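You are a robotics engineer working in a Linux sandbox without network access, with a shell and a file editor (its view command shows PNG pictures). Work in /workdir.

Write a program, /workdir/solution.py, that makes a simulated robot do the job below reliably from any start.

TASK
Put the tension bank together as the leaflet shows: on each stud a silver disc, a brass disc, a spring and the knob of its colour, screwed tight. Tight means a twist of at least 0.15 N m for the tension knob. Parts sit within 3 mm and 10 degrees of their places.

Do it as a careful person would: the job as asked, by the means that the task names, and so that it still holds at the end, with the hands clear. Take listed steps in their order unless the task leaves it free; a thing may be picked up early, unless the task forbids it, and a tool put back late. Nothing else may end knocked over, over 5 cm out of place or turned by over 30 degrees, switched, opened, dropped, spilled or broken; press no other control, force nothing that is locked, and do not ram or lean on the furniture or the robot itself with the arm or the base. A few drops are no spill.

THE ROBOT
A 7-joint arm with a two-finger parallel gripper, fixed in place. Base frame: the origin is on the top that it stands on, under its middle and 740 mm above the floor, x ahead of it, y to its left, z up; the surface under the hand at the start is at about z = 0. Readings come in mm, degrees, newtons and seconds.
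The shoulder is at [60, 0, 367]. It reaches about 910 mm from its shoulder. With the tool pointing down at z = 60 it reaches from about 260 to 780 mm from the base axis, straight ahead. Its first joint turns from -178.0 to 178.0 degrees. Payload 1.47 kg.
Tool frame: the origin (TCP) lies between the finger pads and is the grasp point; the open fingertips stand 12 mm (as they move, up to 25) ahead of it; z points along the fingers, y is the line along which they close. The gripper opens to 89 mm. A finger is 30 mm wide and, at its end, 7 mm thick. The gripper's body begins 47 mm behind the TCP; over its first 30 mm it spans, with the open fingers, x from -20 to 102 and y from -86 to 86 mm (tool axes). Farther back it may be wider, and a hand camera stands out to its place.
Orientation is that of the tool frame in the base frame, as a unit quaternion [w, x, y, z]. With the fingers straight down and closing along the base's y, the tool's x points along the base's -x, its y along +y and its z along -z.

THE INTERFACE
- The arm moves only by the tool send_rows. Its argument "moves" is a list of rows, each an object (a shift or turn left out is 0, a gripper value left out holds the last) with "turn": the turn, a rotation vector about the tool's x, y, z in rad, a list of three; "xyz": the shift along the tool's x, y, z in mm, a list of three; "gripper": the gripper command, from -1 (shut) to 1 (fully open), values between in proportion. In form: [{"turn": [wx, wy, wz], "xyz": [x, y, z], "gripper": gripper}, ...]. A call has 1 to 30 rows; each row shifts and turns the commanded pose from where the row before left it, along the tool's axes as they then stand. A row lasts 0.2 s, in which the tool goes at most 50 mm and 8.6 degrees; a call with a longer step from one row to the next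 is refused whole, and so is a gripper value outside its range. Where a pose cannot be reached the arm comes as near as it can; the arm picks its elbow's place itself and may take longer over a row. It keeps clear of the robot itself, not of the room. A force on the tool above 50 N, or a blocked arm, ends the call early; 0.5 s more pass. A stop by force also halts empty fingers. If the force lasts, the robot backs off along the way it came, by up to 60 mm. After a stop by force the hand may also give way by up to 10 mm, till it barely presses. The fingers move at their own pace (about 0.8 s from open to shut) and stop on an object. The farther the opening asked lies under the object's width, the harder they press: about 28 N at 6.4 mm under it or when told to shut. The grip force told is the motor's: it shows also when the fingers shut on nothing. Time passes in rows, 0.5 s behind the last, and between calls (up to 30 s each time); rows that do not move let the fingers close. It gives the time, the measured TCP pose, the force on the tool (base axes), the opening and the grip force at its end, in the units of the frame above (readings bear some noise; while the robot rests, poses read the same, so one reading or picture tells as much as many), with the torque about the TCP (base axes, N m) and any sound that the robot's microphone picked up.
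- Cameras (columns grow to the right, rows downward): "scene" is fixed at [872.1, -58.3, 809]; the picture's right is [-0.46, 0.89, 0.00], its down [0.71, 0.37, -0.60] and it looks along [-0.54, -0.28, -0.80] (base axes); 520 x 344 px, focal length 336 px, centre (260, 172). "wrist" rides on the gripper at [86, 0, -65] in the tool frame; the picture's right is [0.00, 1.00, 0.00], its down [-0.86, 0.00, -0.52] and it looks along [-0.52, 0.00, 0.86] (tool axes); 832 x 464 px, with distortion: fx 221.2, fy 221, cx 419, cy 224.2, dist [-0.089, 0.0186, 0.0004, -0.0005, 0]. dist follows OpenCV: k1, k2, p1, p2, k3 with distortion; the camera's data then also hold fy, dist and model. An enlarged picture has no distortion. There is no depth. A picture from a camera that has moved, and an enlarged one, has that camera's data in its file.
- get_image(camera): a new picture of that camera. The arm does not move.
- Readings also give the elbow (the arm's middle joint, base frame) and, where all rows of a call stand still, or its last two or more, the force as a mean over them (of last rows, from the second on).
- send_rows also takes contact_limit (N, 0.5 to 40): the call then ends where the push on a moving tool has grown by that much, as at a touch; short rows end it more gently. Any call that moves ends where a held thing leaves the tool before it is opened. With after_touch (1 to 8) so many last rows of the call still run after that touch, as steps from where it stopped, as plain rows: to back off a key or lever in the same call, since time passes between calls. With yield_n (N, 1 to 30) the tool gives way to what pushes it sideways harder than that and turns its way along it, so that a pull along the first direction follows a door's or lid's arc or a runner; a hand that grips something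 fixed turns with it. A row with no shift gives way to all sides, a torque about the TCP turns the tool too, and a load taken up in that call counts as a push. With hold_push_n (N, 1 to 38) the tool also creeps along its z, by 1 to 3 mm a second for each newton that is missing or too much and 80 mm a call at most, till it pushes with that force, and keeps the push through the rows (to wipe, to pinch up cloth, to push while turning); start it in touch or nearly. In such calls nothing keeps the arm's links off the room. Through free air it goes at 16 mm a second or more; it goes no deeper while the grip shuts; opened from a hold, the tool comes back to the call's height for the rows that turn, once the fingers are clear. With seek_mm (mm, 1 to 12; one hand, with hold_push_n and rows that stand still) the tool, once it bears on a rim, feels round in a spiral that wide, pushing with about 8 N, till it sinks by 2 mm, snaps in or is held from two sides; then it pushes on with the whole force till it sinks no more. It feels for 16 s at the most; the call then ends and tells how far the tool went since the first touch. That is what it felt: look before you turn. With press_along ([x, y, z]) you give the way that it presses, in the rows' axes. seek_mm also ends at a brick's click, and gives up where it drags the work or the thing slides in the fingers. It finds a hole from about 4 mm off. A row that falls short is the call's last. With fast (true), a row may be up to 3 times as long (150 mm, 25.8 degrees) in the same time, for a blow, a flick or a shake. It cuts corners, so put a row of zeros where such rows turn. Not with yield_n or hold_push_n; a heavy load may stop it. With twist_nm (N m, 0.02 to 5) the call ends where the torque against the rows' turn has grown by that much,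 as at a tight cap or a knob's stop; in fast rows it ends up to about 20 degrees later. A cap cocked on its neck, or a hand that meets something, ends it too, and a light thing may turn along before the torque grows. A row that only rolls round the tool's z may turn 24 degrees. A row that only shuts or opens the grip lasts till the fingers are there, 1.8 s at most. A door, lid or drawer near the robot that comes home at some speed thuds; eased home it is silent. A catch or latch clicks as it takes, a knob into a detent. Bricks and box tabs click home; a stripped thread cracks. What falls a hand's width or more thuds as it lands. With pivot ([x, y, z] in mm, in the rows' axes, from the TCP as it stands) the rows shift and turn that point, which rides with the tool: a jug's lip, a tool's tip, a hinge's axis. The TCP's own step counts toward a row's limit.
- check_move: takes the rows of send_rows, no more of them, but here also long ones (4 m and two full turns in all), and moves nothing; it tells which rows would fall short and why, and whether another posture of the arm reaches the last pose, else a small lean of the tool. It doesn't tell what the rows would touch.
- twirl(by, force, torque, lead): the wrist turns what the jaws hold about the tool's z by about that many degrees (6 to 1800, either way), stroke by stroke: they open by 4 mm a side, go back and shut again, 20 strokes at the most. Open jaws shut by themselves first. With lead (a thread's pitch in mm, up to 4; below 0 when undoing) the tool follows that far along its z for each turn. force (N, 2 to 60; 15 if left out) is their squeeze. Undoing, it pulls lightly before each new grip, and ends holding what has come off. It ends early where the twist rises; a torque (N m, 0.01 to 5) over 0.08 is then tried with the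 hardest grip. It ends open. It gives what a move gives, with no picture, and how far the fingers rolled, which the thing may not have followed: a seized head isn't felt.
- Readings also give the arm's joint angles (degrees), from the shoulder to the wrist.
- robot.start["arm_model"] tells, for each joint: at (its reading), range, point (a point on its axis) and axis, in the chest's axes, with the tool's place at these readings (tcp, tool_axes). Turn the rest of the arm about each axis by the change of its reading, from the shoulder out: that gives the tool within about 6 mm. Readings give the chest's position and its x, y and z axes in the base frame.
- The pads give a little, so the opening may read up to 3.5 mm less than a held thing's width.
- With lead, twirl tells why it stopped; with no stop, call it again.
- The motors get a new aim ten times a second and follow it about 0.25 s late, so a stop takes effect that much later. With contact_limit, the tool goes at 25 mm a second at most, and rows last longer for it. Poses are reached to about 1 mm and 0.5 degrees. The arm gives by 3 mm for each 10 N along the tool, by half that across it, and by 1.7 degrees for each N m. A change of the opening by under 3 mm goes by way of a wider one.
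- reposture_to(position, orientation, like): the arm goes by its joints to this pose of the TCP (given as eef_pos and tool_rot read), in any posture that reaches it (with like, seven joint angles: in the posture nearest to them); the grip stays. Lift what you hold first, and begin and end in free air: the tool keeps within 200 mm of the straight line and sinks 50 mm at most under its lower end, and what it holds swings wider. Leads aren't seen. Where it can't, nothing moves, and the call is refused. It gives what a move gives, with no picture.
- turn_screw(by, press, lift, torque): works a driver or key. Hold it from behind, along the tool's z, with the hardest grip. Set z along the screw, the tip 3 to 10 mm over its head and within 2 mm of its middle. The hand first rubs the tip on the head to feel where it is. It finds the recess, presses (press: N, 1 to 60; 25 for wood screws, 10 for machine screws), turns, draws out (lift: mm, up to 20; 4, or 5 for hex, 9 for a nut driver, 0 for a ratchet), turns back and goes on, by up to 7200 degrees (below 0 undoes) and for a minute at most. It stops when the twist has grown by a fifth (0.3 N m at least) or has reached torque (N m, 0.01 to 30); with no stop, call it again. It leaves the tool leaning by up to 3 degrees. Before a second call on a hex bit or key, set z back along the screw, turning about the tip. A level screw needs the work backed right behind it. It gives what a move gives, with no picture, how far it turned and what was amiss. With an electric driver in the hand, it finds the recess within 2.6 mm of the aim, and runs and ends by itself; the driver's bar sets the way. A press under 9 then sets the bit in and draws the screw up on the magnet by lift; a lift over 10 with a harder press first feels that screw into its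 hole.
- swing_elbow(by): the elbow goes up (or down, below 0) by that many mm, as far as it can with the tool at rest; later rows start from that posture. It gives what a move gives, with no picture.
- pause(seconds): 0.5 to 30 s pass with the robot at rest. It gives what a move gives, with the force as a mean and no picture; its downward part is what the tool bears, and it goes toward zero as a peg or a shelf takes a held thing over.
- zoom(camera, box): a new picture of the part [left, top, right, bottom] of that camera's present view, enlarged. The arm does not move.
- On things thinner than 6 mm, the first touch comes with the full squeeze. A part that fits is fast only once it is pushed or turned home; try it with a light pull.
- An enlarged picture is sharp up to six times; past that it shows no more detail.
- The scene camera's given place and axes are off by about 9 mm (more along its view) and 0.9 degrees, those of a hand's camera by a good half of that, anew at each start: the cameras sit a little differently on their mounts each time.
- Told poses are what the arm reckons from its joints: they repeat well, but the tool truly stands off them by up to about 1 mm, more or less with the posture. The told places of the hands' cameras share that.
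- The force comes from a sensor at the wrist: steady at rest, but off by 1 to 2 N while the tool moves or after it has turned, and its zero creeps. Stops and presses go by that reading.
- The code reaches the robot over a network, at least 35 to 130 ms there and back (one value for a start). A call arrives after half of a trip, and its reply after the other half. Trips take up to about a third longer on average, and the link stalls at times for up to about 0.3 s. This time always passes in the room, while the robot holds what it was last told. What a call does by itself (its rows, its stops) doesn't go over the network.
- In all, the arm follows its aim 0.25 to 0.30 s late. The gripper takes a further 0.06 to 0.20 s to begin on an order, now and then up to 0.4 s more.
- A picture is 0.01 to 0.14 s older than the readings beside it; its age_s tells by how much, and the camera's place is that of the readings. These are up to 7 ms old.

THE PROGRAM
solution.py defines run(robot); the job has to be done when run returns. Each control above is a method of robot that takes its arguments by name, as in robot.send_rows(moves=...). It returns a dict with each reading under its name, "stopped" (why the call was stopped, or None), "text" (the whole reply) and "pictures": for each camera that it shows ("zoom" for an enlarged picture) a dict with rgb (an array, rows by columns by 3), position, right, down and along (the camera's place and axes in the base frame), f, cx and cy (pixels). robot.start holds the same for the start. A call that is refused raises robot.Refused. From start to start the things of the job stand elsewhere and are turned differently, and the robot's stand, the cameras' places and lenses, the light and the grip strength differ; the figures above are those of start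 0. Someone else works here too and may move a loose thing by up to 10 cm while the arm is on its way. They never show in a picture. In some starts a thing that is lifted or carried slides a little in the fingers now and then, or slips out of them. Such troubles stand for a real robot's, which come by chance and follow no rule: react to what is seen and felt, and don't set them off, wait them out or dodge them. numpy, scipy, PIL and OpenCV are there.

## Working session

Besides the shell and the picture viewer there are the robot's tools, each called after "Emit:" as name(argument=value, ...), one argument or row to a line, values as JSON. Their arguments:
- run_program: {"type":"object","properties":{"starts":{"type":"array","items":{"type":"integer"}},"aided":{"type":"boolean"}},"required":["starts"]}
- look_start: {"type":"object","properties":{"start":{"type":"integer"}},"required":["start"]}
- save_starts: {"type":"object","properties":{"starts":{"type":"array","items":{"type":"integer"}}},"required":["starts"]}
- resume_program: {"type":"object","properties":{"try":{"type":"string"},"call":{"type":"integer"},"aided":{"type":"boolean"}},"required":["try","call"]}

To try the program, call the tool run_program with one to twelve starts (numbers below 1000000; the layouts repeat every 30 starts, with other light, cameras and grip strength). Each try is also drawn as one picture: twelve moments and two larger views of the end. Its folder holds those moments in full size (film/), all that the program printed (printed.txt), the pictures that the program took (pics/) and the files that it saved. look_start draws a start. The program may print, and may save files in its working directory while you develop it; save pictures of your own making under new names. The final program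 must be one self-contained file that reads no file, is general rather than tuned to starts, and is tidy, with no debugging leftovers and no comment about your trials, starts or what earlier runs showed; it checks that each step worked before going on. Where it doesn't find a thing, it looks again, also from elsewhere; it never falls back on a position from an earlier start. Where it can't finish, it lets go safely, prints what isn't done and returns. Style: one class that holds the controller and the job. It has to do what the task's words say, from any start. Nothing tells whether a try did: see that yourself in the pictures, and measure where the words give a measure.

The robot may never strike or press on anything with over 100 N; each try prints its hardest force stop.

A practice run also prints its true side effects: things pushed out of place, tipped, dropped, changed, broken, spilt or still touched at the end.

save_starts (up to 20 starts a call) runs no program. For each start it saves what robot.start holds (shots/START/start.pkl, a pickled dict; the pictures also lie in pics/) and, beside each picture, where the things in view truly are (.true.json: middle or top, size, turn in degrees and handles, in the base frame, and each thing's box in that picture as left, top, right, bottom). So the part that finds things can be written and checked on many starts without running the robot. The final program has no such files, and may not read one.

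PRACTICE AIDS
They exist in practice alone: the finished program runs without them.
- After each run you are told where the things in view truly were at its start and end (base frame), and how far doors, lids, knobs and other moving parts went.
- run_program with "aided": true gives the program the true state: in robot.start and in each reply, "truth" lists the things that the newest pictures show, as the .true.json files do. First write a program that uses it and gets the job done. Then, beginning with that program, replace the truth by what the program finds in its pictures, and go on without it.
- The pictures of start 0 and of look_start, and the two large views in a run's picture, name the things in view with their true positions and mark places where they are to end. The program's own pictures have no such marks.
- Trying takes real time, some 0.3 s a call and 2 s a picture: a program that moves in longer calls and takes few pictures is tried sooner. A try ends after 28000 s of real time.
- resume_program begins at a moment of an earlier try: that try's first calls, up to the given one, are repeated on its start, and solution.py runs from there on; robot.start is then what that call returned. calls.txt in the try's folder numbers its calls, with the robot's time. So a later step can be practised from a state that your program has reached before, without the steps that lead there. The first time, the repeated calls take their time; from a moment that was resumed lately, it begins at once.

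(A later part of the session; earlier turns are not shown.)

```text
   off tension knob yellow [ 1.12 -3.78 -3.54] [-0.    0.01  1.  ] 0.80
   MISS tension knob (450.0, -238.0, 16.0)
   MISS cone spring (223.0, -42.0, 8.0)
   FALSE silver [-118.6    45.78   46.28] 0.77
   FALSE spring [  56.94 -124.81    0.37] 0.73
   FALSE spring [-310.16  -84.55  -11.22] 0.66
   FALSE red [ 146.46 -197.76    1.65] 0.75
   FALSE spring [-168.25 -222.99  -10.01] 0.69
   FALSE spring [  45.2  -136.64  -24.05] 0.72
   FALSE spring [  28.3  -127.04   -6.69] 0.72
   FALSE silver [-131.06  -25.3    10.13] 0.68
   FALSE spring [-145.39 -212.52   -3.64] 0.69
35 leaf [-15.1  151.96   0.  ] -0.1 28.3 sc 0.50  n=19 t13
   off cone spring spring [ -0.37  -8.14 -19.12] [ 0.26 -0.36 -0.9 ] 0.66
   off cone spring spring [ -6.24   1.25 -21.01] [-0.04  0.06  1.  ] 0.55
   off lower tension disc silver [ -0.34  -4.51 -14.38] [ 0.22 -0.06  0.97] 0.78
   off upper tension disc brass [ 1.32  3.96 12.23] [-0.01  0.02  1.  ] 0.72
   MISS cone spring (409.0, 136.0, 12.0)
   off lower tension disc silver [ -3.63  -6.58 -22.91] [ 0.16 -0.05  0.99] 0.79
   off upper tension disc brass [-1.95  3.91 13.97] [0.08 0.02 1.  ] 0.56
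   MISS cone spring (288.0, 449.0, 16.0)
   off tension knob yellow [ 1.59 -7.48 -6.3 ] [-0.06  0.03  1.  ] 0.74
   off tension knob green [ 2.83 -2.96 -4.22] [ 0.   -0.03  1.  ] 0.63
   off tension knob red [ 1.61 -7.62 -9.84] [-0.01 -0.02  1.  ] 0.74
   FALSE spring [-41.53 112.42 -14.46] 0.62
   FALSE spring [  68.6  -210.97   -4.91] 0.64
   FALSE silver [110.74  47.63  33.17] 0.71
   FALSE spring [  51.51 -197.36  -12.22] 0.63
   FALSE spring [-52.29 130.07  -0.54] 0.66
39 leaf [ 32.92 156.69   0.  ] -0.5 28.6 sc 0.51  n=19 t14
   off upper tension disc brass [ 3.83  0.56 -4.87] [-0.09 -0.07  0.99] 0.66
   MISS cone spring (279.0, 243.0, 16.0)
   off lower tension disc silver [  1.34  -4.51 -17.26] [0.2  0.03 0.98] 0.74
   off cone spring spring [  1.91   3.39 -10.37] [-0.03  0.01  1.  ] 0.64
   off lower tension disc silver [ -1.53  -3.38 -14.37] [ 0.08 -0.04  1.  ] 0.80
   MISS cone spring (269.0, 126.0, 8.0)
   off tension knob yellow [ 1.95 -5.99 -9.19] [ 0.   -0.01  1.  ] 0.71
   off tension knob green [ 3.62 -4.52 -6.15] [ 0.01 -0.    1.  ] 0.64
   off tension knob blue [ 2.76 -6.09 -6.47] [-0.01  0.01  1.  ] 0.70
   FALSE spring [-122.81 -223.74   -6.84] 0.73
   FALSE spring [-111.31 -101.85    1.59] 0.66
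   FALSE spring [-348.49  -51.26  -19.69] 0.66
   FALSE spring [-137.39 -229.45  -19.74] 0.72
   FALSE spring [-151.87 -210.26  -13.63] 0.73
44 leaf [-21.48 150.49   0.  ] -0.3 28.6 sc 0.53  n=20 t14
   off cone spring spring [  1.06   6.92 -20.71] [0.05 0.07 1.  ] 0.50
   off upper tension disc brass [  4.37  -4.3  -12.31] [0.01 0.06 1.  ] 0.66
   off cone spring spring [ -3.77  -4.45 -14.93] [-0.35 -0.27 -0.9 ] 0.62
   off lower tension disc silver [ -5.82  -1.58 -23.31] [ 0.17 -0.08  0.98] 0.79
   off upper tension disc brass [ 1.9   4.29 11.11] [ 0.06 -0.01  1.  ] 0.56
   off cone spring spring [ -4.64  -3.61 -13.4 ] [0.09 0.15 0.98] 0.55
   off tension knob brass [  8.33   1.48 -36.84] [ 0.12 -0.09  0.99] 0.72
   off tension knob red [ 1.4  -5.46 -9.81] [-0.04 -0.01  1.  ] 0.74
   MISS tension knob (341.0, -103.0, 16.0)
   FALSE blue [-128.79 -179.33    4.48] 0.67
   FALSE spring [42.41 70.13 -6.95] 0.64
   FALSE spring [-225.44 -221.95  -24.02] 0.64
   FALSE spring [-240.57 -198.32   -5.63] 0.62
   FALSE green [ 297.24 -224.81  -10.27] 0.62
48 leaf [ -5.74 156.93   0.  ] -0.4 28.5 sc 0.53  n=21 t15
   MISS upper tension disc (410.0, -184.0, 19.0)
   off cone spring spring [ -6.03  -3.54 -20.72] [-0.  0.  1.] 0.56
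   off cone spring spring [  8.64  -4.03 -20.72] [0.03 0.01 1.  ] 0.62
   MISS upper tension disc (364.0, -138.0, 19.0)
   off cone spring spring [ 6.73  4.19 -8.14] [ 0.22  0.63 -0.74] 0.63
   off lower tension disc silver [ -1.05   5.52 -18.65] [-0.09 -0.07  0.99] 0.78
   off upper tension disc brass [ 4.35 -0.62 13.34] [-0.1  -0.07  0.99] 0.73
   off cone spring spring [ 3.    2.15 -3.77] [-0.73 -0.67 -0.16] 0.55
   MISS tension knob (413.0, 69.0, 16.0)
   MISS tension knob (433.0, 177.0, 16.0)
   off tension knob red [-3.9  -1.93 -9.97] [ 0.04 -0.04  1.  ] 0.77
   FALSE yellow [  18.59 -101.3     8.08] 0.76
   FALSE green [ -72.95 -166.82    5.25] 0.64
   FALSE spring [  37.39 -160.91    2.03] 0.67
   FALSE brass [281.05  86.18  -5.83] 0.62
   FALSE brass [207.89  85.55  -1.31] 0.65
   FALSE brass [206.88  16.34  -0.82] 0.68
   FALSE silver [299.67  87.09 -25.21] 0.57
   FALSE green [ -80.55 -147.05   11.26] 0.63
   FALSE silver [  1.58 -68.25   0.44] 0.65
53 leaf [  3.53 155.63   0.  ] 0.4 28.8 sc 0.50  n=17 t12
   MISS cone spring (191.0, -8.0, 8.0)
   off cone spring spring [ 7.76 -1.1   2.84] [ 0.62 -0.75 -0.23] 0.59
   off lower tension disc silver [ -0.59  -4.83 -16.98] [ 0.14 -0.13  0.98] 0.75
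   off cone spring spring [  5.86  -3.5  -15.73] [0.01 0.08 1.  ] 0.63
   off upper tension disc brass [ 3.13  3.31 12.93] [ 0.03 -0.05  1.  ] 0.53
   off tension knob yellow [ 5.97 -2.73 -6.18] [-0.09  0.03  1.  ] 0.67
   off tension knob green [-0.86 -9.69 -8.87] [-0.02 -0.01  1.  ] 0.65
   FALSE spring [-254.69 -225.29  -13.89] 0.78
   FALSE spring [-270.73 -208.44   -5.85] 0.68
55 leaf [ 35.43 159.01   0.  ] -0.2 28.7 sc 0.53  n=20 t15
   off upper tension disc brass [  8.09   1.74 -13.39] [0.06 0.1  0.99] 0.68
   off cone spring spring [ -3.61  -2.02 -11.05] [-0.48 -0.3  -0.83] 0.59
   MISS cone spring (36.0, 357.0, 16.0)
   off lower tension disc silver [  1.39  -4.09 -16.55] [ 0.22 -0.08  0.97] 0.76
   off upper tension disc brass [  7.53  -0.03 -11.72] [-0.03  0.01  1.  ] 0.66
   off cone spring spring [  0.43  -9.15 -13.69] [0.03 0.2  0.98] 0.68
   off lower tension disc silver [ -1.82  -4.85 -19.24] [ 0.16 -0.    0.99] 0.78
   off upper tension disc brass [ 6.35 -0.08 -6.77] [-0.03  0.02  1.  ] 0.61
   MISS cone spring (77.0, 268.0, 16.0)
   off tension knob green [ 3.66 -4.63 -7.25] [0.04 0.02 1.  ] 0.58
   off tension knob red [ 2.24 -3.96 -1.5 ] [-0.05  0.73 -0.68] 0.68
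   FALSE spring [-122.91 -158.61   -5.35] 0.68
   FALSE spring [-376.93   10.02  -27.4 ] 0.67
   FALSE spring [-327.23  -87.16  -18.29] 0.67
   FALSE spring [-146.26 -164.22  -24.47] 0.67
   FALSE spring [-152.99 -140.27   -3.84] 0.62
   FALSE spring [-367.09   29.9     5.21] 0.68
56 leaf [-55.92 155.79   0.  ] 0.9 28.2 sc 0.50  n=22 t14
   off upper tension disc brass [  3.34  -8.53 -16.6 ] [-0.    0.1   0.99] 0.64
   MISS cone spring (146.0, 250.0, 16.0)
   off upper tension disc brass [  1.66  -8.74 -13.35] [-0.05  0.04  1.  ] 0.65
   off cone spring spring [ -0.47   5.38 -15.03] [-0.11  0.47 -0.88] 0.64
   off lower tension disc silver [ -5.6   -1.75 -18.8 ] [-0.01 -0.34  0.94] 0.76
   off cone spring spring [ -9.1    3.5  -15.47] [ 0.18 -0.07  0.98] 0.65
   off lower tension disc silver [ -5.73   1.95 -21.08] [ 0.   -0.08  1.  ] 0.68
   off cone spring spring [ -9.04   2.3  -23.91] [-0.37  0.27 -0.89] 0.61
   off tension knob yellow [ 4.25 -5.8  -6.43] [-0.02 -0.    1.  ] 0.78
   off tension knob green [ -8.1   -4.96 -12.09] [-0.  0.  1.] 0.60
   off tension knob red [-0.88 -7.08 -7.86] [-0. -0.  1.] 0.81
   FALSE silver [-117.54   44.62   33.64] 0.56
   FALSE spring [ -21.68 -208.8   -11.27] 0.68
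   FALSE spring [  33.18 -145.27   -4.15] 0.68
   FALSE spring [ 85.37 -95.8   -8.26] 0.68
   FALSE spring [ 112.92 -208.43  -12.99] 0.70
   FALSE spring [ 70.19 -93.89 -25.24] 0.60
   FALSE spring [ 100.18 -198.4    -0.03] 0.71
real	1m9.145s
user	2m6.185s
sys	0m1.515s
```

```bash
cd /workdir && ls && ls dev dev/src && wc -l dev/src/* && cat dev/src/a_geom.py dev/src/b_pics.py
```

```text
dev
pics
runs
shots
solution.py
start0
dev:
ba.py
base.py
carve.py
dl.py
hand.py
lg.sh
lib.py
m.png
m2.png
mk.sh
mont.py
room.py
scene0.png
scene1.png
scene2.png
shape.py
src
sub.py
t_bank.py
t_det.py
t_fit.py
t_shape.py
t_survey.py

dev/src:
a_geom.py
b_pics.py
c_fit.py
d_find.py
e_class.py
f_job.py
z_data.py
z_dev.py
  167 dev/src/a_geom.py
  123 dev/src/b_pics.py
  136 dev/src/c_fit.py
   64 dev/src/d_find.py
  278 dev/src/e_class.py
  427 dev/src/f_job.py
   46 dev/src/z_data.py
   51 dev/src/z_dev.py
 1292 total
"""Assemble the thread tension bank: two discs, a spring and a tight knob on each stud.

Lengths are in mm and angles in degrees. A tool pose is (x, y, z, heading, tilt) with the
closing line level: the heading is the side that the hand camera is on, and a positive
tilt lifts the camera. The bank's frame has its origin on the table under the plate's
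middle, x from the yellow stud to the blue one and y toward the leaflet.
"""
from types import SimpleNamespace as Record

import cv2
import numpy as np
from scipy.ndimage import map_coordinates
from scipy.optimize import least_squares
from scipy.spatial.transform import Rotation

UP = np.array([0.0, 0.0, 1.0])
SHOULDER = np.array([60.0, 0.0, 367.0])
UPPER_ARM, FOREARM = 297.7, 351.2
TRAVEL_HEIGHT = 120.0

COLOURS = ("yellow", "green", "red", "blue")
STUD_X = (-97.5, -32.5, 32.5, 97.5)
MAT_TOP, PEG_TOP, PLATE_TOP, STUD_TOP, THREAD_START = 8.0, 16.0, 28.0, 67.0, 60.0
MAT = (-430, 430, -190, 130, -50, MAT_TOP)
PLATE = (-130, 130, -42.5, 42.5, -50, PLATE_TOP)
PEGS = np.array([[x, y, 0.0] for x in (-260, -195, 195, 260) for y in (20, 85)])
LABELS = np.array([[x, -32.0, PLATE_TOP] for x in STUD_X])
LABEL_SIZE = (28.0, 12.0)
LEAFLET_WIDTH, LEAFLET_LENGTH = 420.0, 297.0

# A profile lists (radius, height over the part's middle) from the lower lip of the hole,
# round the outside, to the upper lip. The pads take the part at the height "grip".
SILVER = Record(profile=[(3.2, -2.5), (16, -2.5), (16, 0.4), (3.2, 2.4)],
                radius=16, half=2.5, grip=-1.0, seat=28.0, least_score=0.4)
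BRASS = Record(profile=[(3.2, -2.4), (16, -0.5), (16, 2.5), (3.2, 2.5)],
               radius=16, half=2.5, grip=1.0, seat=33.0, least_score=0.5)
SPRING = Record(profile=[(9, -8), (10.4, -7.7), (6.7, 7.3), (5.4, 7.9)],
                radius=11, half=8, grip=-0.5, seat=38.0, least_score=0.45)
KNOB = Record(profile=[(3.2, -8), (8, -8), (14, -3), (14, 7), (3.2, 8)],
              radius=14, half=8, grip=2.0, seat=54.0, least_score=0.45)
DISCS = ("silver", "brass")
SHAPES = {"silver": SILVER, "brass": BRASS, "spring": SPRING, **dict.fromkeys(COLOURS, KNOB)}
NAMES = {"silver": "silver disc", "brass": "brass disc", "spring": "spring", **{c: f"{c} knob" for c in COLOURS}}


# ---------------------------------------------------------------- geometry

def unit(vectors):
    return vectors / np.maximum(np.linalg.norm(vectors, axis=-1, keepdims=True), 1e-9)


def dot(a, b):
    return np.sum(a * b, axis=-1, keepdims=True)


def wrap(angle):
    return (angle + 180.0) % 360.0 - 180.0


def angle_between(a, b):
    return float(np.degrees(np.arccos(np.clip(a @ b, -1, 1))))


def bearing(point):
    """Direction in which a point lies from the shoulder."""
    return np.degrees(np.arctan2(point[..., 1] - SHOULDER[1], point[..., 0] - SHOULDER[0]))


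def turned(yaw):
    return Rotation.from_euler("z", yaw, degrees=True).as_matrix()


def table_of(*columns):
    """Every combination of the given values, as flat arrays."""
    return [grid.ravel().astype(float) for grid in np.meshgrid(*columns, indexing="ij")]


def tool_axes(heading, tilt):
    """The tool's x, y and z as the columns of a matrix, for one pose or for many."""
    h, t = np.broadcast_arrays(np.radians(heading), np.radians(tilt))
    x = np.stack([np.cos(h) * np.cos(t), np.sin(h) * np.cos(t), np.sin(t)], -1)
    y = np.stack([np.sin(h), -np.cos(h), 0 * h], -1)
    return np.stack([x, y, np.cross(x, y)], -1)


def poses_with(tool_point, point, heading, tilt):
    """The poses that bring a point of the tool's frame to a point of the room."""
    offset = (tool_axes(heading, tilt) @ np.asarray(tool_point, float)[..., None])[..., 0]
    return np.column_stack([point - offset, heading, tilt])


def upright_tilt(held_axis):
    """The tilt at which a part stands upright, given its axis in the tool's frame."""
    return wrap(np.degrees(np.arctan2(held_axis[..., 0], -held_axis[..., 2])) - 14) + 14


def raised(pose, by):
    return pose + np.array([0, 0, by, 0, 0])


def between(corners, step):
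    """Poses along straight lines through the corners, no more than a row apart."""
    poses = []
    for a, b in zip(corners, corners[1:]):
        rows = max(np.linalg.norm((b - a)[:3]) / step, np.linalg.norm((b - a)[3:]) / 7.0)
        if rows > 1e-3:
            poses += list(np.linspace(a, b, int(np.ceil(rows)) + 1)[1:])
    return np.array(poses or corners[-1:])


def fingertip(width):
    """How far the fingertips stand ahead of the TCP at an opening."""
    return np.sqrt(55.0 ** 2 - ((width - 18) / 2) ** 2) - 30.0


def hand_boxes(narrow, wide):
    """Boxes in the tool's frame round the hand, its fingers anywhere between two openings."""
    tip = fingertip(narrow)
    boxes = []
    for thick, low, high in ((7, tip - 17, tip), (14, tip - 48, tip - 17), (30, -47, tip - 44)):
        near, far = narrow / 2, wide / 2 + thick
        boxes += [(-15, 15, near, far, low, high), (-15, 15, -far, -near, low, high)]
    knuckles = 54 + 0.37 * wide
    return boxes + [(-18, 18, -knuckles, knuckles, -85, -43), (-27, 27, -52, 52, -75, -47),
                    (-38, 38, -52, 52, -150, -75), (-57, -30, -18, 18, -128, -76),
                    (35, 75, -16, 16, -125, -82), (68, 108, -16, 16, -92, -50)]


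def box_points(box, spacing):
    """A grid of points over the faces of a box."""
    low, high = np.reshape(box, (3, 2)).T
    counts = np.ceil((high - low) / spacing).astype(int) + 1
    points = np.column_stack(table_of(*map(np.linspace, low, high, counts)))
    return points[np.any(np.isclose(points, low) | np.isclose(points, high), axis=1)]


def box_distance(points, box):
    low, high = np.reshape(box, (3, 2)).T
    beyond = np.maximum(low - points, points - high)
    return np.linalg.norm(np.maximum(beyond, 0), axis=-1) + np.minimum(beyond.max(-1), 0)


def arm_joints(poses):
    """Flange, wrist and elbow for poses, with the elbow up."""
    along = tool_axes(poses[:, 3], poses[:, 4])[..., 2]
    flange = poses[:, :3] - 247 * along
    outward = unit((flange - SHOULDER) * [1, 1, 0])
    wrist = flange - 76 * unit(outward - dot(outward, along) * along)
    span = np.linalg.norm(wrist - SHOULDER, axis=-1, keepdims=True)
    ahead = (wrist - SHOULDER) / span
    run = (span ** 2 + UPPER_ARM ** 2 - FOREARM ** 2) / (2 * span)
    rise = np.sqrt(np.maximum(UPPER_ARM ** 2 - run ** 2, 0))
    return flange, wrist, SHOULDER + run * ahead + rise * unit(UP - dot(UP, ahead) * ahead)


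def within_reach(poses):
    wrist = arm_joints(poses)[1] - SHOULDER
    span = np.linalg.norm(wrist, axis=-1)
    return ((span < 642) & (np.hypot(wrist[:, 0], wrist[:, 1]) > 130)
            & (np.abs(poses[:, 3] - bearing(poses)) < 165))


def tool_reading(reply):
    w, x, y, z = reply["tool_rot"]
    return np.array(reply["eef_pos"], float), Rotation.from_quat([x, y, z, w]).as_matrix()


# ---------------------------------------------------------------- pictures

def view_of(picture):
    """A picture with its camera as told; "clear" marks the pixels that the hand leaves free."""
    told = np.array([picture["right"], picture["down"], picture["along"]], float).T
    rgb = np.asarray(picture["rgb"], np.float32)
    return Record(rgb=rgb, clear=np.ones(rgb.shape[:2], np.float32),
                  origin=np.array(picture["position"], float),
                  axes=Rotation.from_matrix(told).as_matrix(),
                  focal=np.array([picture["f"], picture.get("fy", picture["f"])], float),
                  middle=np.array([picture["cx"], picture["cy"]], float),
                  dist=picture.get("dist"))


def project(view, points):
    local = (points - view.origin) @ view.axes
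    flat = local[..., :2] / np.maximum(local[..., 2:], 1e-3)
    if view.dist is not None:
        k1, k2, p1, p2, k3 = view.dist
        x, y = np.moveaxis(np.clip(flat, -5, 5), -1, 0)
        r2 = x * x + y * y
        gain = np.maximum(1 + r2 * (k1 + r2 * (k2 + r2 * k3)), 0.6)
        flat = np.stack([x * gain + 2 * p1 * x * y + p2 * (r2 + 2 * x * x),
                         y * gain + 2 * p2 * x * y + p1 * (r2 + 2 * y * y)], -1)
    return flat * view.focal + view.middle


def blur(image, sigma):
    return cv2.GaussianBlur(image, (0, 0), sigma)


def disc(radius):
    return cv2.getStructuringElement(cv2.MORPH_ELLIPSE, (2 * radius + 1, 2 * radius + 1))


def resample(view, points):
    """What a view shows at a grid of points, and where it shows anything."""
    pixels = np.clip(project(view, points), -9, 9999).astype(np.float32)
    clear = cv2.remap(view.clear, pixels, None, cv2.INTER_LINEAR) > 0.99
    steps = np.linalg.norm(np.diff(pixels, axis=1), axis=-1)[clear[:, 1:]]
    smooth = blur(view.rgb, 0.4 * max(np.median(steps), 1)) if steps.size else view.rgb
    return cv2.remap(smooth, pixels, None, cv2.INTER_LINEAR, borderMode=cv2.BORDER_REPLICATE), clear


def level_grid(xs, ys, height):
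    return np.stack(np.broadcast_arrays(xs[None, :], ys[:, None], height), -1).astype(float)


def brightness(rgb):
    return np.log(rgb.mean(-1) + 6)


def tint(rgb):
    """Colour without brightness as a complex number: its angle is the hue, red at zero."""
    r, g, b = np.moveaxis(rgb / (rgb.mean(-1, keepdims=True) + 10), -1, 0)
    return (r - (g + b) / 2) + 1j * np.sqrt(0.75) * (g - b)


HUES = {"red": 0.0, "yellow": 48.0, "brass": 42.0, "green": 135.0, "blue": 220.0}


def colour_strength(tints, name):
    """How strongly tints show the named colour."""
    seen = tints * np.exp(-1j * np.radians(HUES[name]))
    return np.maximum(seen.real - 1.5 * np.abs(seen.imag), 0).astype(np.float32)


def peaks(score, least, radius):
    """Row and column of the local maxima of a map, the highest first."""
    rows, columns = np.nonzero((score >= cv2.dilate(score, disc(radius))) & (score > least))
    order = np.argsort(-score[rows, columns])
    return list(zip(rows[order], columns[order]))


def spot_bank(view):
    """Score, origin and yaw of the best row of four labels on a bright plate."""
    xs, ys = np.arange(-300.0, 900, 2), np.arange(-800.0, 800, 2)
    grid = level_grid(xs, ys, PLATE_TOP)
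    rgb, clear = resample(view, grid)
    tints = tint(rgb) - tint(cv2.medianBlur(rgb.astype(np.uint8), 21).astype(np.float32))
    maps = [blur(colour_strength(tints, name) * clear, 1.5) for name in COLOURS]
    light = blur(brightness(rgb), 2)

    def read(image, points):
        return map_coordinates(image, [(points[:, 1] - ys[0]) / 2, (points[:, 0] - xs[0]) / 2], order=1)

    best = (0.0, None, None)
    yellows, blues = ([grid[p] for p in peaks(m, 0.08, 5)[:40]] for m in (maps[0], maps[3]))
    for yellow in yellows:
        for blue in blues:
            if abs(np.linalg.norm(blue - yellow) - np.ptp(STUD_X)) > 14:
                continue
            yaw = np.degrees(np.arctan2(*(blue - yellow)[1::-1]))
            origin = (yellow + blue) / 2 - turned(yaw) @ LABELS.mean(0)
            row = np.linspace(yellow, blue, 4)
            colours = min(read(m, row)[i] for i, m in enumerate(maps))
            plate, before, behind = (np.median(read(light, (LABELS + [0, y, 0]) @ turned(yaw).T + origin))
                                     for y in (20, -35, 95))
            score = colours * np.clip((plate - max(before, behind)) / 0.3, 0, 1)
            if score > best[0]:
                best = (score, origin, yaw)
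    return best


def spot_label(view, expected, axes, name):
    """Middle of a label near where it is expected, if it is wholly in view."""
    steps = np.arange(-26.0, 26.1, 0.25)
    grid = level_grid(steps, steps, 0.0) @ axes.T + expected
    rgb, clear = resample(view, grid)
    strength = blur(colour_strength(tint(rgb), name) * clear, 1.0)
    level = np.percentile(strength, 95)
    if level < 0.2:
        return None
    count, blobs, stats, _ = cv2.connectedComponentsWithStats((strength > level / 2).astype(np.uint8))
    for blob in range(1, count):
        length, depth, area = stats[blob, 2:] * [0.25, 0.25, 0.25 ** 2]
        inside = blobs == blob
        if (np.allclose((length, depth), LABEL_SIZE, atol=3.5) and area > 0.82 * length * depth
                and clear[cv2.dilate(inside.astype(np.uint8), disc(4)) > 0].all()):
            return grid[inside].mean(0)
    return None
```

```bash
cd /workdir && cat dev/src/c_fit.py dev/src/d_find.py
```

```text
# ---------------------------------------------------------------- outlines

def edge_field(rgb, sigma):
    """Edges as complex numbers: size near 1 on any clear edge, angle twice that of its normal."""
    logs = blur(np.log(rgb + 12), sigma)
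    slope = (cv2.Sobel(logs, -1, 1, 0) + 1j * cv2.Sobel(logs, -1, 0, 1)) * (sigma / 8)
    field = np.mean(slope ** 2, -1)
    size = np.abs(field).astype(np.float32)
    return (field / (cv2.dilate(size, disc(int(2 * sigma) + 1)) + 0.02 ** 2)).astype(np.complex64)


def blur_field(field, sigma):
    return blur(field.real, sigma) + 1j * blur(field.imag, sigma)


def likeness(rgb, kind):
    """A map that is higher on a part of this kind than round it; silver has no such look."""
    if kind == "silver":
        return None
    if kind == "spring":
        return -brightness(rgb)
    return 2 * colour_strength(tint(rgb), kind)


def close_up(view, centre, kind, scale=3.0, half=34):
    """A small picture aimed at a point, with a coarse and a fine map of what outlines show."""
    distance = np.linalg.norm(centre - view.origin)
    along = (centre - view.origin) / distance
    right = unit(np.cross(view.axes[:, 1], along))
    axes = np.column_stack([right, np.cross(along, right), along])
    steps = np.arange(-half * scale, half * scale + 1) / scale
    rgb, clear = resample(view, level_grid(steps, steps, distance) @ axes.T + view.origin)
    grain = max(1.0, 0.6 * scale * distance / view.focal[0])
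    edges, look = edge_field(rgb, grain), likeness(rgb, kind)
    if look is not None:
        look = cv2.morphologyEx(blur(look, 0.7), cv2.MORPH_CLOSE, disc(int(1.3 * scale)))
    levels = [Record(edges=1.8 * blur_field(edges, 0.8 * scale), reach=1.8 * scale,
                     look=None if look is None else blur(look, 0.8 * scale)),
              Record(edges=edges, reach=max(0.5 * scale, grain), look=look)]
    return Record(rgb=rgb, clear=clear, levels=levels, origin=view.origin, axes=axes, dist=None,
                  focal=scale * distance, middle=half * scale)


def outline(shape, centres, axes, eye, count=36):
    """Points, tangents and lengths along the edges that parts show to an eye, and which of
    them lie on the silhouette. Hidden points have no length."""
    sight = eye - centres
    height = dot(sight, axes)
    aside = sight - height * axes + 1e-3
    spread = np.linalg.norm(aside, axis=-1, keepdims=True)
    frames = np.stack([aside / spread, np.cross(axes, aside / spread), axes], 1)
    profile = np.array(shape.profile, float)
    normals = unit(np.diff(profile, axis=0)) @ [[0, -1], [1, 0]]
    turn = np.linspace(0, 2 * np.pi, count, endpoint=False) + np.zeros_like(height)
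    cos, sin = np.cos(turn), np.sin(turn)
    facing = [n[0] * (spread * cos - r) + n[1] * (height - h) > 0 for n, (r, h) in zip(normals, profile)]
    pieces, step = [], 2 * np.pi * shape.radius / count
    for (r, h), below, above in zip(profile, facing[:1] + facing, facing + facing[-1:]):
        pieces.append(([r * cos, r * sin, h + 0 * cos], [-step * sin, step * cos, 0 * cos],
                       below | above, below ^ above))
    (r0, h0), (r1, h1), normal = profile[-3], profile[-2], normals[-2]
    graze = (r0 - normal[1] * (height - h0) / normal[0]) / spread
    share = np.tile((np.arange(6) + 0.5) / 6, 2)
    cos = np.clip(graze, -1, 1) + 0 * share
    sin = np.sqrt(1 - cos ** 2) * np.repeat([1, -1], 6)
    r, h, shown = r0 + share * (r1 - r0), h0 + share * (h1 - h0), np.abs(cos) < 1
    pieces.append(([r * cos, r * sin, h + 0 * cos],
                   [(r1 - r0) / 6 * cos, (r1 - r0) / 6 * sin, (h1 - h0) / 6 + 0 * cos], shown, shown))
    points, tangents, shown, silhouette = (np.concatenate(column, -1) for column in zip(*pieces))
    return (np.moveaxis(points, 0, -1) @ frames + centres[:, None],
            np.moveaxis(tangents, 0, -1) @ frames, shown, silhouette)


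def pick_pixels(image, pixels):
    """Values of an image at pixels given as complex numbers."""
    columns, rows = pixels.real.astype(np.float32), pixels.imag.astype(np.float32)
    if np.iscomplexobj(image):
        return pick_pixels(image.real, pixels) + 1j * pick_pixels(image.imag, pixels)
    return cv2.remap(np.ascontiguousarray(image, np.float32), columns, rows, cv2.INTER_LINEAR)


def agreement(patch, level, shape, centres, axes):
    """How well a close-up bears out each of many placings of a part, from 0 to about 1."""
    points, tangents, shown, silhouette = outline(shape, centres, axes, patch.origin)
    pixels, ends, middles = (project(patch, p) @ [1, 1j] for p in (points, points + tangents, centres))
    length = np.abs(ends - pixels) * shown + 1e-6
    normals = 1j * (ends - pixels) / (np.abs(ends - pixels) + 1e-6)
    weight = length * pick_pixels(patch.clear, pixels)
    maps = patch.levels[level]

    def mean(values, chosen):
        seen = np.sum(weight * chosen, 1)
        return np.sum(weight * chosen * values, 1) / np.maximum(seen, 0.55 * np.sum(length * chosen, 1))

    score = mean((pick_pixels(maps.edges, pixels) * np.conj(normals) ** 2).real, shown)
    if maps.look is None:
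        return score
    outward = maps.reach * normals * np.sign(((pixels - middles[:, None]) * np.conj(normals)).real)
    contrast = pick_pixels(maps.look, pixels - outward) - pick_pixels(maps.look, pixels + outward)
    return 0.6 * score + 0.4 * mean(np.tanh(contrast / 0.7), silhouette)


def refine(rate, mean, spread, rounds=10, crowd=160):
    """Climb to a high rating by drawing round the best guesses so far."""
    random = np.random.default_rng(0)
    mean, scatter = np.array(mean, float), np.diag(np.square(spread)).astype(float)
    for _ in range(rounds):
        guesses = random.multivariate_normal(mean, scatter, crowd)
        guesses[0] = mean
        best = guesses[np.argsort(-rate(guesses))[:crowd // 8]]
        scatter = 0.3 * scatter + 0.7 * (best - mean).T @ (best - mean) / len(best)
        mean = best.mean(0)
    return mean, float(rate(mean[None])[0])


def fit_part(patches, kind, centre, axis, shift, lean, trust=0.0):
    """The placing of a part near a guess that best suits the close-ups.

    shift (x, y, z) and lean tell how far off the guess may be, trust what leaving it costs."""
    first = unit(np.cross(axis, [0.6, 0.8, 0.01]))
    sideways = np.array([first, np.cross(axis, first)])
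    spread = np.array([*shift, np.radians(lean), np.radians(lean)]) + 1e-4

    def placings(changes):
        return centre + changes[:, :3], unit(axis + changes[:, 3:] @ sideways)

    def rate(changes, level):
        scores = [agreement(patch, level, SHAPES[kind], *placings(changes)) for patch in patches]
        return np.mean(scores, 0) - trust * np.log1p((changes / spread) ** 2).sum(1)

    rough, _ = refine(lambda changes: rate(changes, 0), np.zeros(5), spread, rounds=6)
    fine, score = refine(lambda changes: rate(changes, 1), rough, np.minimum(spread, [.6, .6, 1, .08, .08]))
    centres, axes = placings(fine[None])
    return Record(kind=kind, centre=centres[0], axis=axes[0], score=score, sure=False, tries=0)


def directions(kind):
    """Ways that a resting part's axis may point: straight up, straight down, and rings between."""
    leans = [22, 158] if kind in DISCS else [28, 60, 90, 105, 148]
    tilts, turns = np.radians(table_of(leans, np.arange(0, 360, 22.5)))
    return np.vstack([UP, -UP, np.column_stack([np.sin(tilts) * np.cos(turns), np.sin(tilts) * np.sin(turns),
                                                np.cos(tilts)])])


def stands_above(shape, axes):
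    """How high a part's middle is over its lowest point."""
    radii, heights = np.array(shape.profile, float).T
    upness = axes[..., 2:]
    return np.max(radii * np.sqrt(np.maximum(1 - upness ** 2, 0)) - heights * upness, -1)


def locate(views, kind, near, floor, slack=4.0):
    """The place and axis of a part that the first view shows near a point, however it lies."""
    shape, eye = SHAPES[kind], views[0].origin
    patches = [close_up(view, near, kind) for view in views]
    shifts = np.column_stack(table_of(np.arange(-slack, slack + 1, 2), np.arange(-slack, slack + 1, 2), [0]))
    seeds = []
    for axis in directions(kind):
        height = floor + stands_above(shape, axis)
        centres = eye + (near - eye) * (height - eye[2]) / (near[2] - eye[2]) + shifts
        scores = np.mean([agreement(p, 0, shape, centres, np.tile(axis, (len(shifts), 1))) for p in patches], 0)
        seeds.append((scores.max(), centres[scores.argmax()], axis))
    chosen = seeds[:2]
    for seed in sorted(seeds[2:], key=lambda seed: -seed[0]):
        if len(chosen) < 6 and all(angle_between(seed[2], other[2]) > 35 for other in chosen[2:]):
            chosen.append(seed)
    fits = [fit_part(patches, kind, centre, axis, (1.5, 1.5, 3), 3 if abs(axis[2]) == 1 else 9)
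            for _, centre, axis in chosen]
    return max(fits, key=lambda fit: fit.score + (0.03 if len(views) > 1 else 0.08) * (fit.axis[2] > 0.98))


def likely_spots(rgb, clear):
    """Kind and pixel of what looks like a part in a plan view of 1 mm to the pixel."""
    tints = tint(rgb)
    spots = []
    for name in COLOURS:
        strength = np.clip(colour_strength(tints, name) - 0.13, 0, 0.25) * clear
        spots += [(name, peak) for peak in peaks(blur(strength, 7), 0.06, 14)]
    offsets = level_grid(np.arange(-22.0, 23), np.arange(-22.0, 23), 0.0) @ [1, 1j, 0]
    ring = np.exp(-(np.abs(offsets) - SILVER.radius) ** 2 / 2)
    ring = ring / ring.sum() * np.exp(2j * np.angle(offsets))
    edges = edge_field(rgb, 1.3) * clear
    rims = cv2.filter2D(edges.real, -1, ring.real) + cv2.filter2D(edges.imag, -1, ring.imag)
    spots += [("silver", peak) for peak in peaks(rims, 0.26, 14)]
    background = cv2.medianBlur(np.clip(rgb.mean(-1), 0, 255).astype(np.uint8), 61)
    dark = np.clip(np.log(background + 6.0) - brightness(rgb), 0, 1) * clear * (np.abs(tints) < 0.35)
    dark = cv2.morphologyEx(cv2.morphologyEx(dark, cv2.MORPH_CLOSE, disc(4)), cv2.MORPH_OPEN, disc(5))
    return spots + [("spring", peak) for peak in peaks(blur(dark, 5), 0.4, 12)]


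def masked(view, outlines):
    """The view without what lies within the given sets of points."""
    clear = view.clear.copy()
    for points in outlines:
        if ((points - view.origin) @ view.axes)[:, 2].min() > 5:
            pixels = np.clip(project(view, points), -9999, 9999).round().astype(np.int32)
            cv2.fillConvexPoly(clear, cv2.convexHull(pixels), 0.0)
    return Record(**{**vars(view), "clear": clear})
```

```bash
cd /workdir && cat dev/src/e_class.py
```

```text
class Setback(RuntimeError):
    """A step did not work out; it may be tried again."""


class Missing(Setback):
    """A part is nowhere to be seen."""


class TensionBank:
    """The controller and the job."""

    def __init__(self, robot):
        self.robot = robot
        self.reply = robot.start
        joints = robot.start["joint angles"]
        self.pose = np.array([0, 0, 0, joints[0] + joints[2] - joints[6], 0], float)
        self.adopt_reading()
        self.opening = robot.start["gripper_width"]
        camera = view_of(robot.start["pictures"]["wrist"])
        self.camera_origin = (camera.origin - self.aim) @ self.aim_axes
        self.camera_axes = self.aim_axes.T @ camera.axes
        self.lens = Record(focal=camera.focal, middle=camera.middle, size=camera.rgb.shape[1::-1])
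        self.white = np.ones(3, np.float32)
        self.origin, self.yaw = None, None
        self.leaflet = Record(origin=np.array([0.0, 155.0, 0.0]), yaw=0.0, lean=27.0, width=540.0)
        self.parts = []
        self.stacks = [[] for _ in STUD_X]
        self.held = None

    # ------------------------------------------------------------ the work place

    def to_room(self, points):
        return np.asarray(points, float) @ turned(self.yaw).T + self.origin

    def to_bank(self, points):
        return (points - self.origin) @ turned(self.yaw)

    def stud(self, index, height):
        return self.to_room([STUD_X[index], 0, height])

    def ground(self, points):
        """Height of the table, the mat or the plate under points."""
        local = self.to_bank(points) * [1, 1, 0]
        return np.max([box[5] * (box_distance(local, box) < 1.0) for box in (MAT, PLATE)], 0)

    def support(self, kind, point):
        """Height of what a part at this point would rest on."""
        on_peg = np.linalg.norm((self.to_bank(point) - PEGS)[:, :2], axis=1).min() < 9
        return PEG_TOP if on_peg and kind in DISCS else float(self.ground(point))

    def leaflet_axes(self, yaw, lean):
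        return Rotation.from_euler("xz", np.stack([-lean, yaw], -1), degrees=True).as_matrix()

    def furniture_distance(self, points):
        """Distance from the leaflet, the wall and its shelves, and the robot's stand."""
        local = self.to_bank(points)
        sheet = (local - self.leaflet.origin) @ self.leaflet_axes(self.leaflet.yaw, self.leaflet.lean)
        half = self.leaflet.width / 2
        mirrored = np.abs(local) * [1, 0, 0] + local * [0, 1, 1]
        return np.min([box_distance(sheet, (-half, half, 0, 300, 0, LEAFLET_LENGTH)) - 4,
                       box_distance(mirrored, (235, 2000, 140, 2000, 325, 2000)),
                       375 - local[..., 1],
                       box_distance(points, (-145, 145, -145, 225, -50, 105)),
                       np.maximum(np.hypot(points[..., 0] - SHOULDER[0], points[..., 1]) - 75, points[..., 2] - 400)], 0)

    def uprights(self, skip):
        """x, y, radius and top of the small things, but for the part or the stud to skip."""
        things = [(*peg[:2], 9, 21) for peg in self.to_room(PEGS)]
        for index, stack in enumerate(self.stacks):
            things.append((*self.to_room([STUD_X[index] + 22, 24, 0])[:2], 6, 38))
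            if stack:
                top = SHAPES[stack[-1]]
                things.append((*self.stud(index, 0)[:2], 17, top.seat + 2 * top.half))
            if skip is not stack:
                things.append((*self.stud(index, 0)[:2], 8, STUD_TOP + 3))
        for part in self.parts:
            shape = SHAPES[part.kind]
            if part is not skip:
                level = abs(part.axis[2]) > 0.95
                things.append((*part.centre[:2], shape.radius + (2 if level else 4),
                               part.centre[2] + 2 + (shape.half if level else shape.radius)))
        return np.array(things, float)

    def clearance(self, poses, narrow, wide, skip=None):
        """Least distance of the hand and the arm from the things round them, over poses."""
        boxes = hand_boxes(narrow, wide)
        tips = np.vstack([box_points(box, 5) for box in boxes[:2]])
        rest = np.vstack([box_points(box, 9 if k < 4 else 16) for k, box in enumerate(boxes[2:])])
        margins = np.r_[np.zeros(len(tips)), np.full(len(rest), 2.0)]
        axes = tool_axes(poses[:, 3], poses[:, 4])
        hand = np.vstack([tips, rest]) @ np.swapaxes(axes, 1, 2) + poses[:, None, :3]
        flange, wrist, elbow = arm_joints(poses)
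        arm = np.concatenate([np.linspace(flange + 90 * axes[..., 2], flange, 4), np.linspace(flange, wrist, 3),
                              np.linspace(wrist, (wrist + elbow) / 2, 5)])
        least = [(self.furniture_distance(hand) - margins).min(), self.furniture_distance(arm).min() - 48]
        low = hand[..., 2] < 100
        if low.any():
            points, margins = hand[low], np.broadcast_to(margins, low.shape)[low]
            things, local = self.uprights(skip), self.to_bank(points)
            aside = np.linalg.norm(points[:, None, :2] - things[:, :2], axis=-1) - things[:, 2]
            small = np.maximum(aside, points[:, 2:] - things[:, 3]).min(1)
            flat = np.min([box_distance(local, MAT), box_distance(local, PLATE), points[:, 2]], 0)
            least.append((np.minimum(small, flat - 1.0) - margins).min())
        return min(least)

    # ------------------------------------------------------------ moving

    def adopt_reading(self):
        """Take the tool's pose as read for the pose that the next rows start from."""
        self.aim, self.aim_axes = tool_reading(self.reply)
        closing, camera = self.aim_axes[:, 1], self.aim_axes[:, 0]
        heading = self.pose[3] + wrap(np.degrees(np.arctan2(closing[0], -closing[1])) - self.pose[3])
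        self.pose = np.array([*self.aim, heading, np.degrees(np.arctan2(camera[2], -self.aim_axes[2, 2]))])

    def rows_through(self, poses):
        rows, at, axes = [], self.aim, self.aim_axes
        for pose in poses:
            next_axes = tool_axes(*pose[3:])
            rows.append({"xyz": ((pose[:3] - at) @ axes).tolist(),
                         "turn": Rotation.from_matrix(axes.T @ next_axes).as_rotvec().tolist()})
            at, axes = pose[:3], next_axes
        return rows

    def move(self, *corners, step=40.0, touch=None):
        """Go straight through poses. With touch, tell whether the way was free of contact."""
        poses = between([self.pose, *corners], step)
        limit = {} if touch is None else {"contact_limit": touch}
        for first in range(0, len(poses), 28):
            share = poses[first:first + 28]
            self.reply = self.robot.send_rows(moves=self.rows_through(share) + [{}], **limit)
            at, axes = tool_reading(self.reply)
            stopped = self.reply["stopped"]
            if stopped or np.linalg.norm(at - share[-1, :3]) > 4 or "out of reach" in self.reply["text"]:
                self.adopt_reading()
                if touch is not None and stopped and "force on the tool changed" in stopped:
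                    return False
                raise Setback(f"a move ended early ({stopped or 'it fell short'})")
            self.pose = share[-1]
            wanted = tool_axes(*self.pose[3:])
            error = Rotation.from_matrix(wanted.T @ axes).as_rotvec()
            self.aim = self.pose[:3] + 0.3 * (at - self.pose[:3])
            self.aim_axes = wanted @ Rotation.from_rotvec(0.3 * error).as_matrix()
        return True

    def set_opening(self, width):
        self.opening = width
        self.reply = self.robot.send_rows(moves=[{"gripper": float(np.clip(width / 44.5 - 1, -1, 1))}])
        return self.reply["gripper_width"]

    def reachable(self, corners):
        poses = between([self.pose, *corners], 40.0)
        chosen = np.unique(np.linspace(0, len(poses) - 1, 30).round().astype(int))
        return "every row is in reach" in self.robot.check_move(moves=self.rows_through(poses[chosen]))["text"]

    def route(self, goal, opening, onward=()):
        """Corners of a clear way to a pose, over the parts, from which the onward poses are in reach."""
        def aloft(pose):
            return raised(pose, max(TRAVEL_HEIGHT - pose[2], 0))

        first, last = aloft(self.pose), aloft(goal)
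        front = self.to_room([0, -60, 170])
        upright = np.array([*front, bearing(front) + (first[3] - bearing(first) + last[3] - bearing(last)) / 2, 0])
        ways = [[first, last, goal], [first, upright, last, goal],
                [first, np.r_[front, first[3:]], np.r_[front, last[3:]], last, goal]]
        if np.linalg.norm((goal - self.pose)[:2]) < 8 and np.abs(goal - self.pose)[3:].max() < 4:
            ways.insert(0, [goal])
        leaving = min(self.clearance(first[None], opening, opening) - 1, 0)
        for way in ways:
            poses = between(way, 25.0)
            if (within_reach(poses[len(poses) // 4:]).all() and self.clearance(poses, opening, opening) >= leaving
                    and self.reachable([*way, *onward])):
                return way
        return None

    def travel(self, way):
        """Follow a route, and keep the elbow up so that the arm does not wind itself sideways."""
        self.move(*way)
        if abs(self.reply["joint angles"][2]) > 20:
            self.reply = self.robot.swing_elbow(by=300)
            self.move(self.pose)

    # ------------------------------------------------------------ looking

    def look(self, centre=None, half=45.0):
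        """A picture from the hand camera; with a centre, enlarged to show that much round it."""
        at, axes = tool_reading(self.reply)
        origin, camera_axes = at + axes @ self.camera_origin, axes @ self.camera_axes
        if centre is None:
            picture = self.robot.get_image(camera="wrist")["pictures"]["wrist"]
        else:
            local = (centre - origin) @ camera_axes
            size = np.array(self.lens.size, float)
            rows = 2 * half * self.lens.focal[0] * np.linalg.norm(local) / local[2] ** 2
            extent = size * np.clip(rows / size[1], 1 / 6, 1)
            corner = np.clip(local[:2] / local[2] * self.lens.focal + self.lens.middle - extent / 2, 0, size - extent)
            box = [int(v) for v in (*corner, *(corner + extent))]
            picture = self.robot.zoom(camera="wrist", box=box)["pictures"]["zoom"]
        view = view_of(picture)
        view.rgb /= self.white
        view.origin, view.axes, view.tool = origin, camera_axes, (at, axes)
        width = self.reply["gripper_width"]
        return masked(view, [box_points(box, 10) @ axes.T + at for box in hand_boxes(width - 1, width + 2)[:7]])

    def face(self, point, distance, twist=0.0, tilt=5.0, heading=None):
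        """Bring the hand camera to look at a point, as nearly in the wished way as can be."""
        wish = bearing(point) + (twist if heading is None else wrap(heading - bearing(point)))
        headings, tilts, extra = table_of(wish + np.arange(-150, 151, 15), tilt + np.arange(-30, 61, 10), [0, 50])
        cost = ((headings - wish) / 50) ** 2 + ((tilts - tilt) / 15) ** 2 + extra / 25
        sight = np.array([-np.sin(np.radians(12)), 0, np.cos(np.radians(12))])
        poses = poses_with(self.camera_origin + (distance + extra)[:, None] * sight, point, headings, tilts)
        usable = within_reach(poses) & (poses[:, 2] > 95) & (poses[:, 4] < 66)
        width = max(self.opening, self.reply["gripper_width"])
        for pose in poses[usable][np.argsort(cost[usable])][:120]:
            if self.clearance(pose[None], width, width) > 5:
                way = self.route(pose, width)
                if way:
                    return self.travel(way)
        raise Setback("found no pose to look from")

    def find_bank(self):
        """Find the bank roughly: from where the hand is, from the scene camera, then by looking round."""
        def views():
            yield view_of(self.robot.start["pictures"]["wrist"])
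            yield view_of(self.robot.start["pictures"]["scene"])
            side = bearing(self.pose)
            drawn_in = SHOULDER + turned(side) @ [330, 0, -60]
            self.move(np.r_[drawn_in, self.pose[3:]])
            yield view_of(self.robot.get_image(camera="scene")["pictures"]["scene"])
            for twist in (0, 60, -60, 120, -120):
                self.move(np.r_[drawn_in, side + twist, 25])
                yield self.look()

        for view in views():
            score, origin, yaw = spot_bank(view)
            if score > 0.14:
                self.origin, self.yaw = origin, yaw
                return
        raise Setback("did not find the bank")

    def calibrate(self):
        """Measure the bank's place, the hand camera's mount and its white from the labels."""
        self.face(self.to_room(LABELS.mean(0)), 260)
        view = self.look()
        score, origin, yaw = spot_bank(view)
        if score > 0.14:
            self.origin, self.yaw = origin, yaw
        plate = resample(view, self.to_room(level_grid(np.arange(-110.0, 110), np.arange(-18.0, 30), PLATE_TOP)))[0]
        white = np.median(plate.reshape(-1, 3), 0)
        self.white = (white / white.mean()).astype(np.float32)
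        sightings = []
        for x, twist, tilt, distance in ((0, 0, 0, 240), (-110, -100, 5, 170), (110, -60, 5, 170), (0, 0, 25, 170),
                                         (0, 0, -20, 170), (-110, 60, 5, 170), (110, 100, 5, 170)):
            self.face(self.to_room(LABELS.mean(0) + [x, 0, 0]), distance, twist, tilt)
            view = self.look()
            for label, name in zip(LABELS, COLOURS):
                seen = spot_label(view, self.to_room(label), turned(self.yaw), name)
                if seen is not None:
                    sightings.append((*view.tool, unit(seen - view.origin) @ view.axes, label))
        if len(sightings) < 12:
            raise Setback("did not see enough of the bank's labels")
        ats, axes, rays, labels = map(np.array, zip(*sightings))

        def corrected(change):
            return (self.camera_origin + change[:3],
                    self.camera_axes @ Rotation.from_rotvec(change[3:6], degrees=True).as_matrix(),
                    self.origin + [*change[6:8], 0], self.yaw + change[8])

        def misfit(change):
            camera_origin, camera_axes, origin, yaw = corrected(change)
            eyes, sights = ats + axes @ camera_origin, (axes @ (rays @ camera_axes.T)[..., None])[..., 0]
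            hits = eyes + sights * (PLATE_TOP - eyes[:, 2:]) / sights[:, 2:]
            return np.r_[(hits - labels @ turned(yaw).T - origin)[:, :2].ravel(), 0.02 * change[:3], 0.2 * change[3:6]]

        solution = least_squares(misfit, np.zeros(9), loss="soft_l1", f_scale=0.4)
        self.camera_origin, self.camera_axes, self.origin, self.yaw = corrected(solution.x)
        self.misfit = np.median(np.abs(solution.fun))
        if self.misfit > 0.8:
            raise Setback("the sightings of the labels disagree")
```

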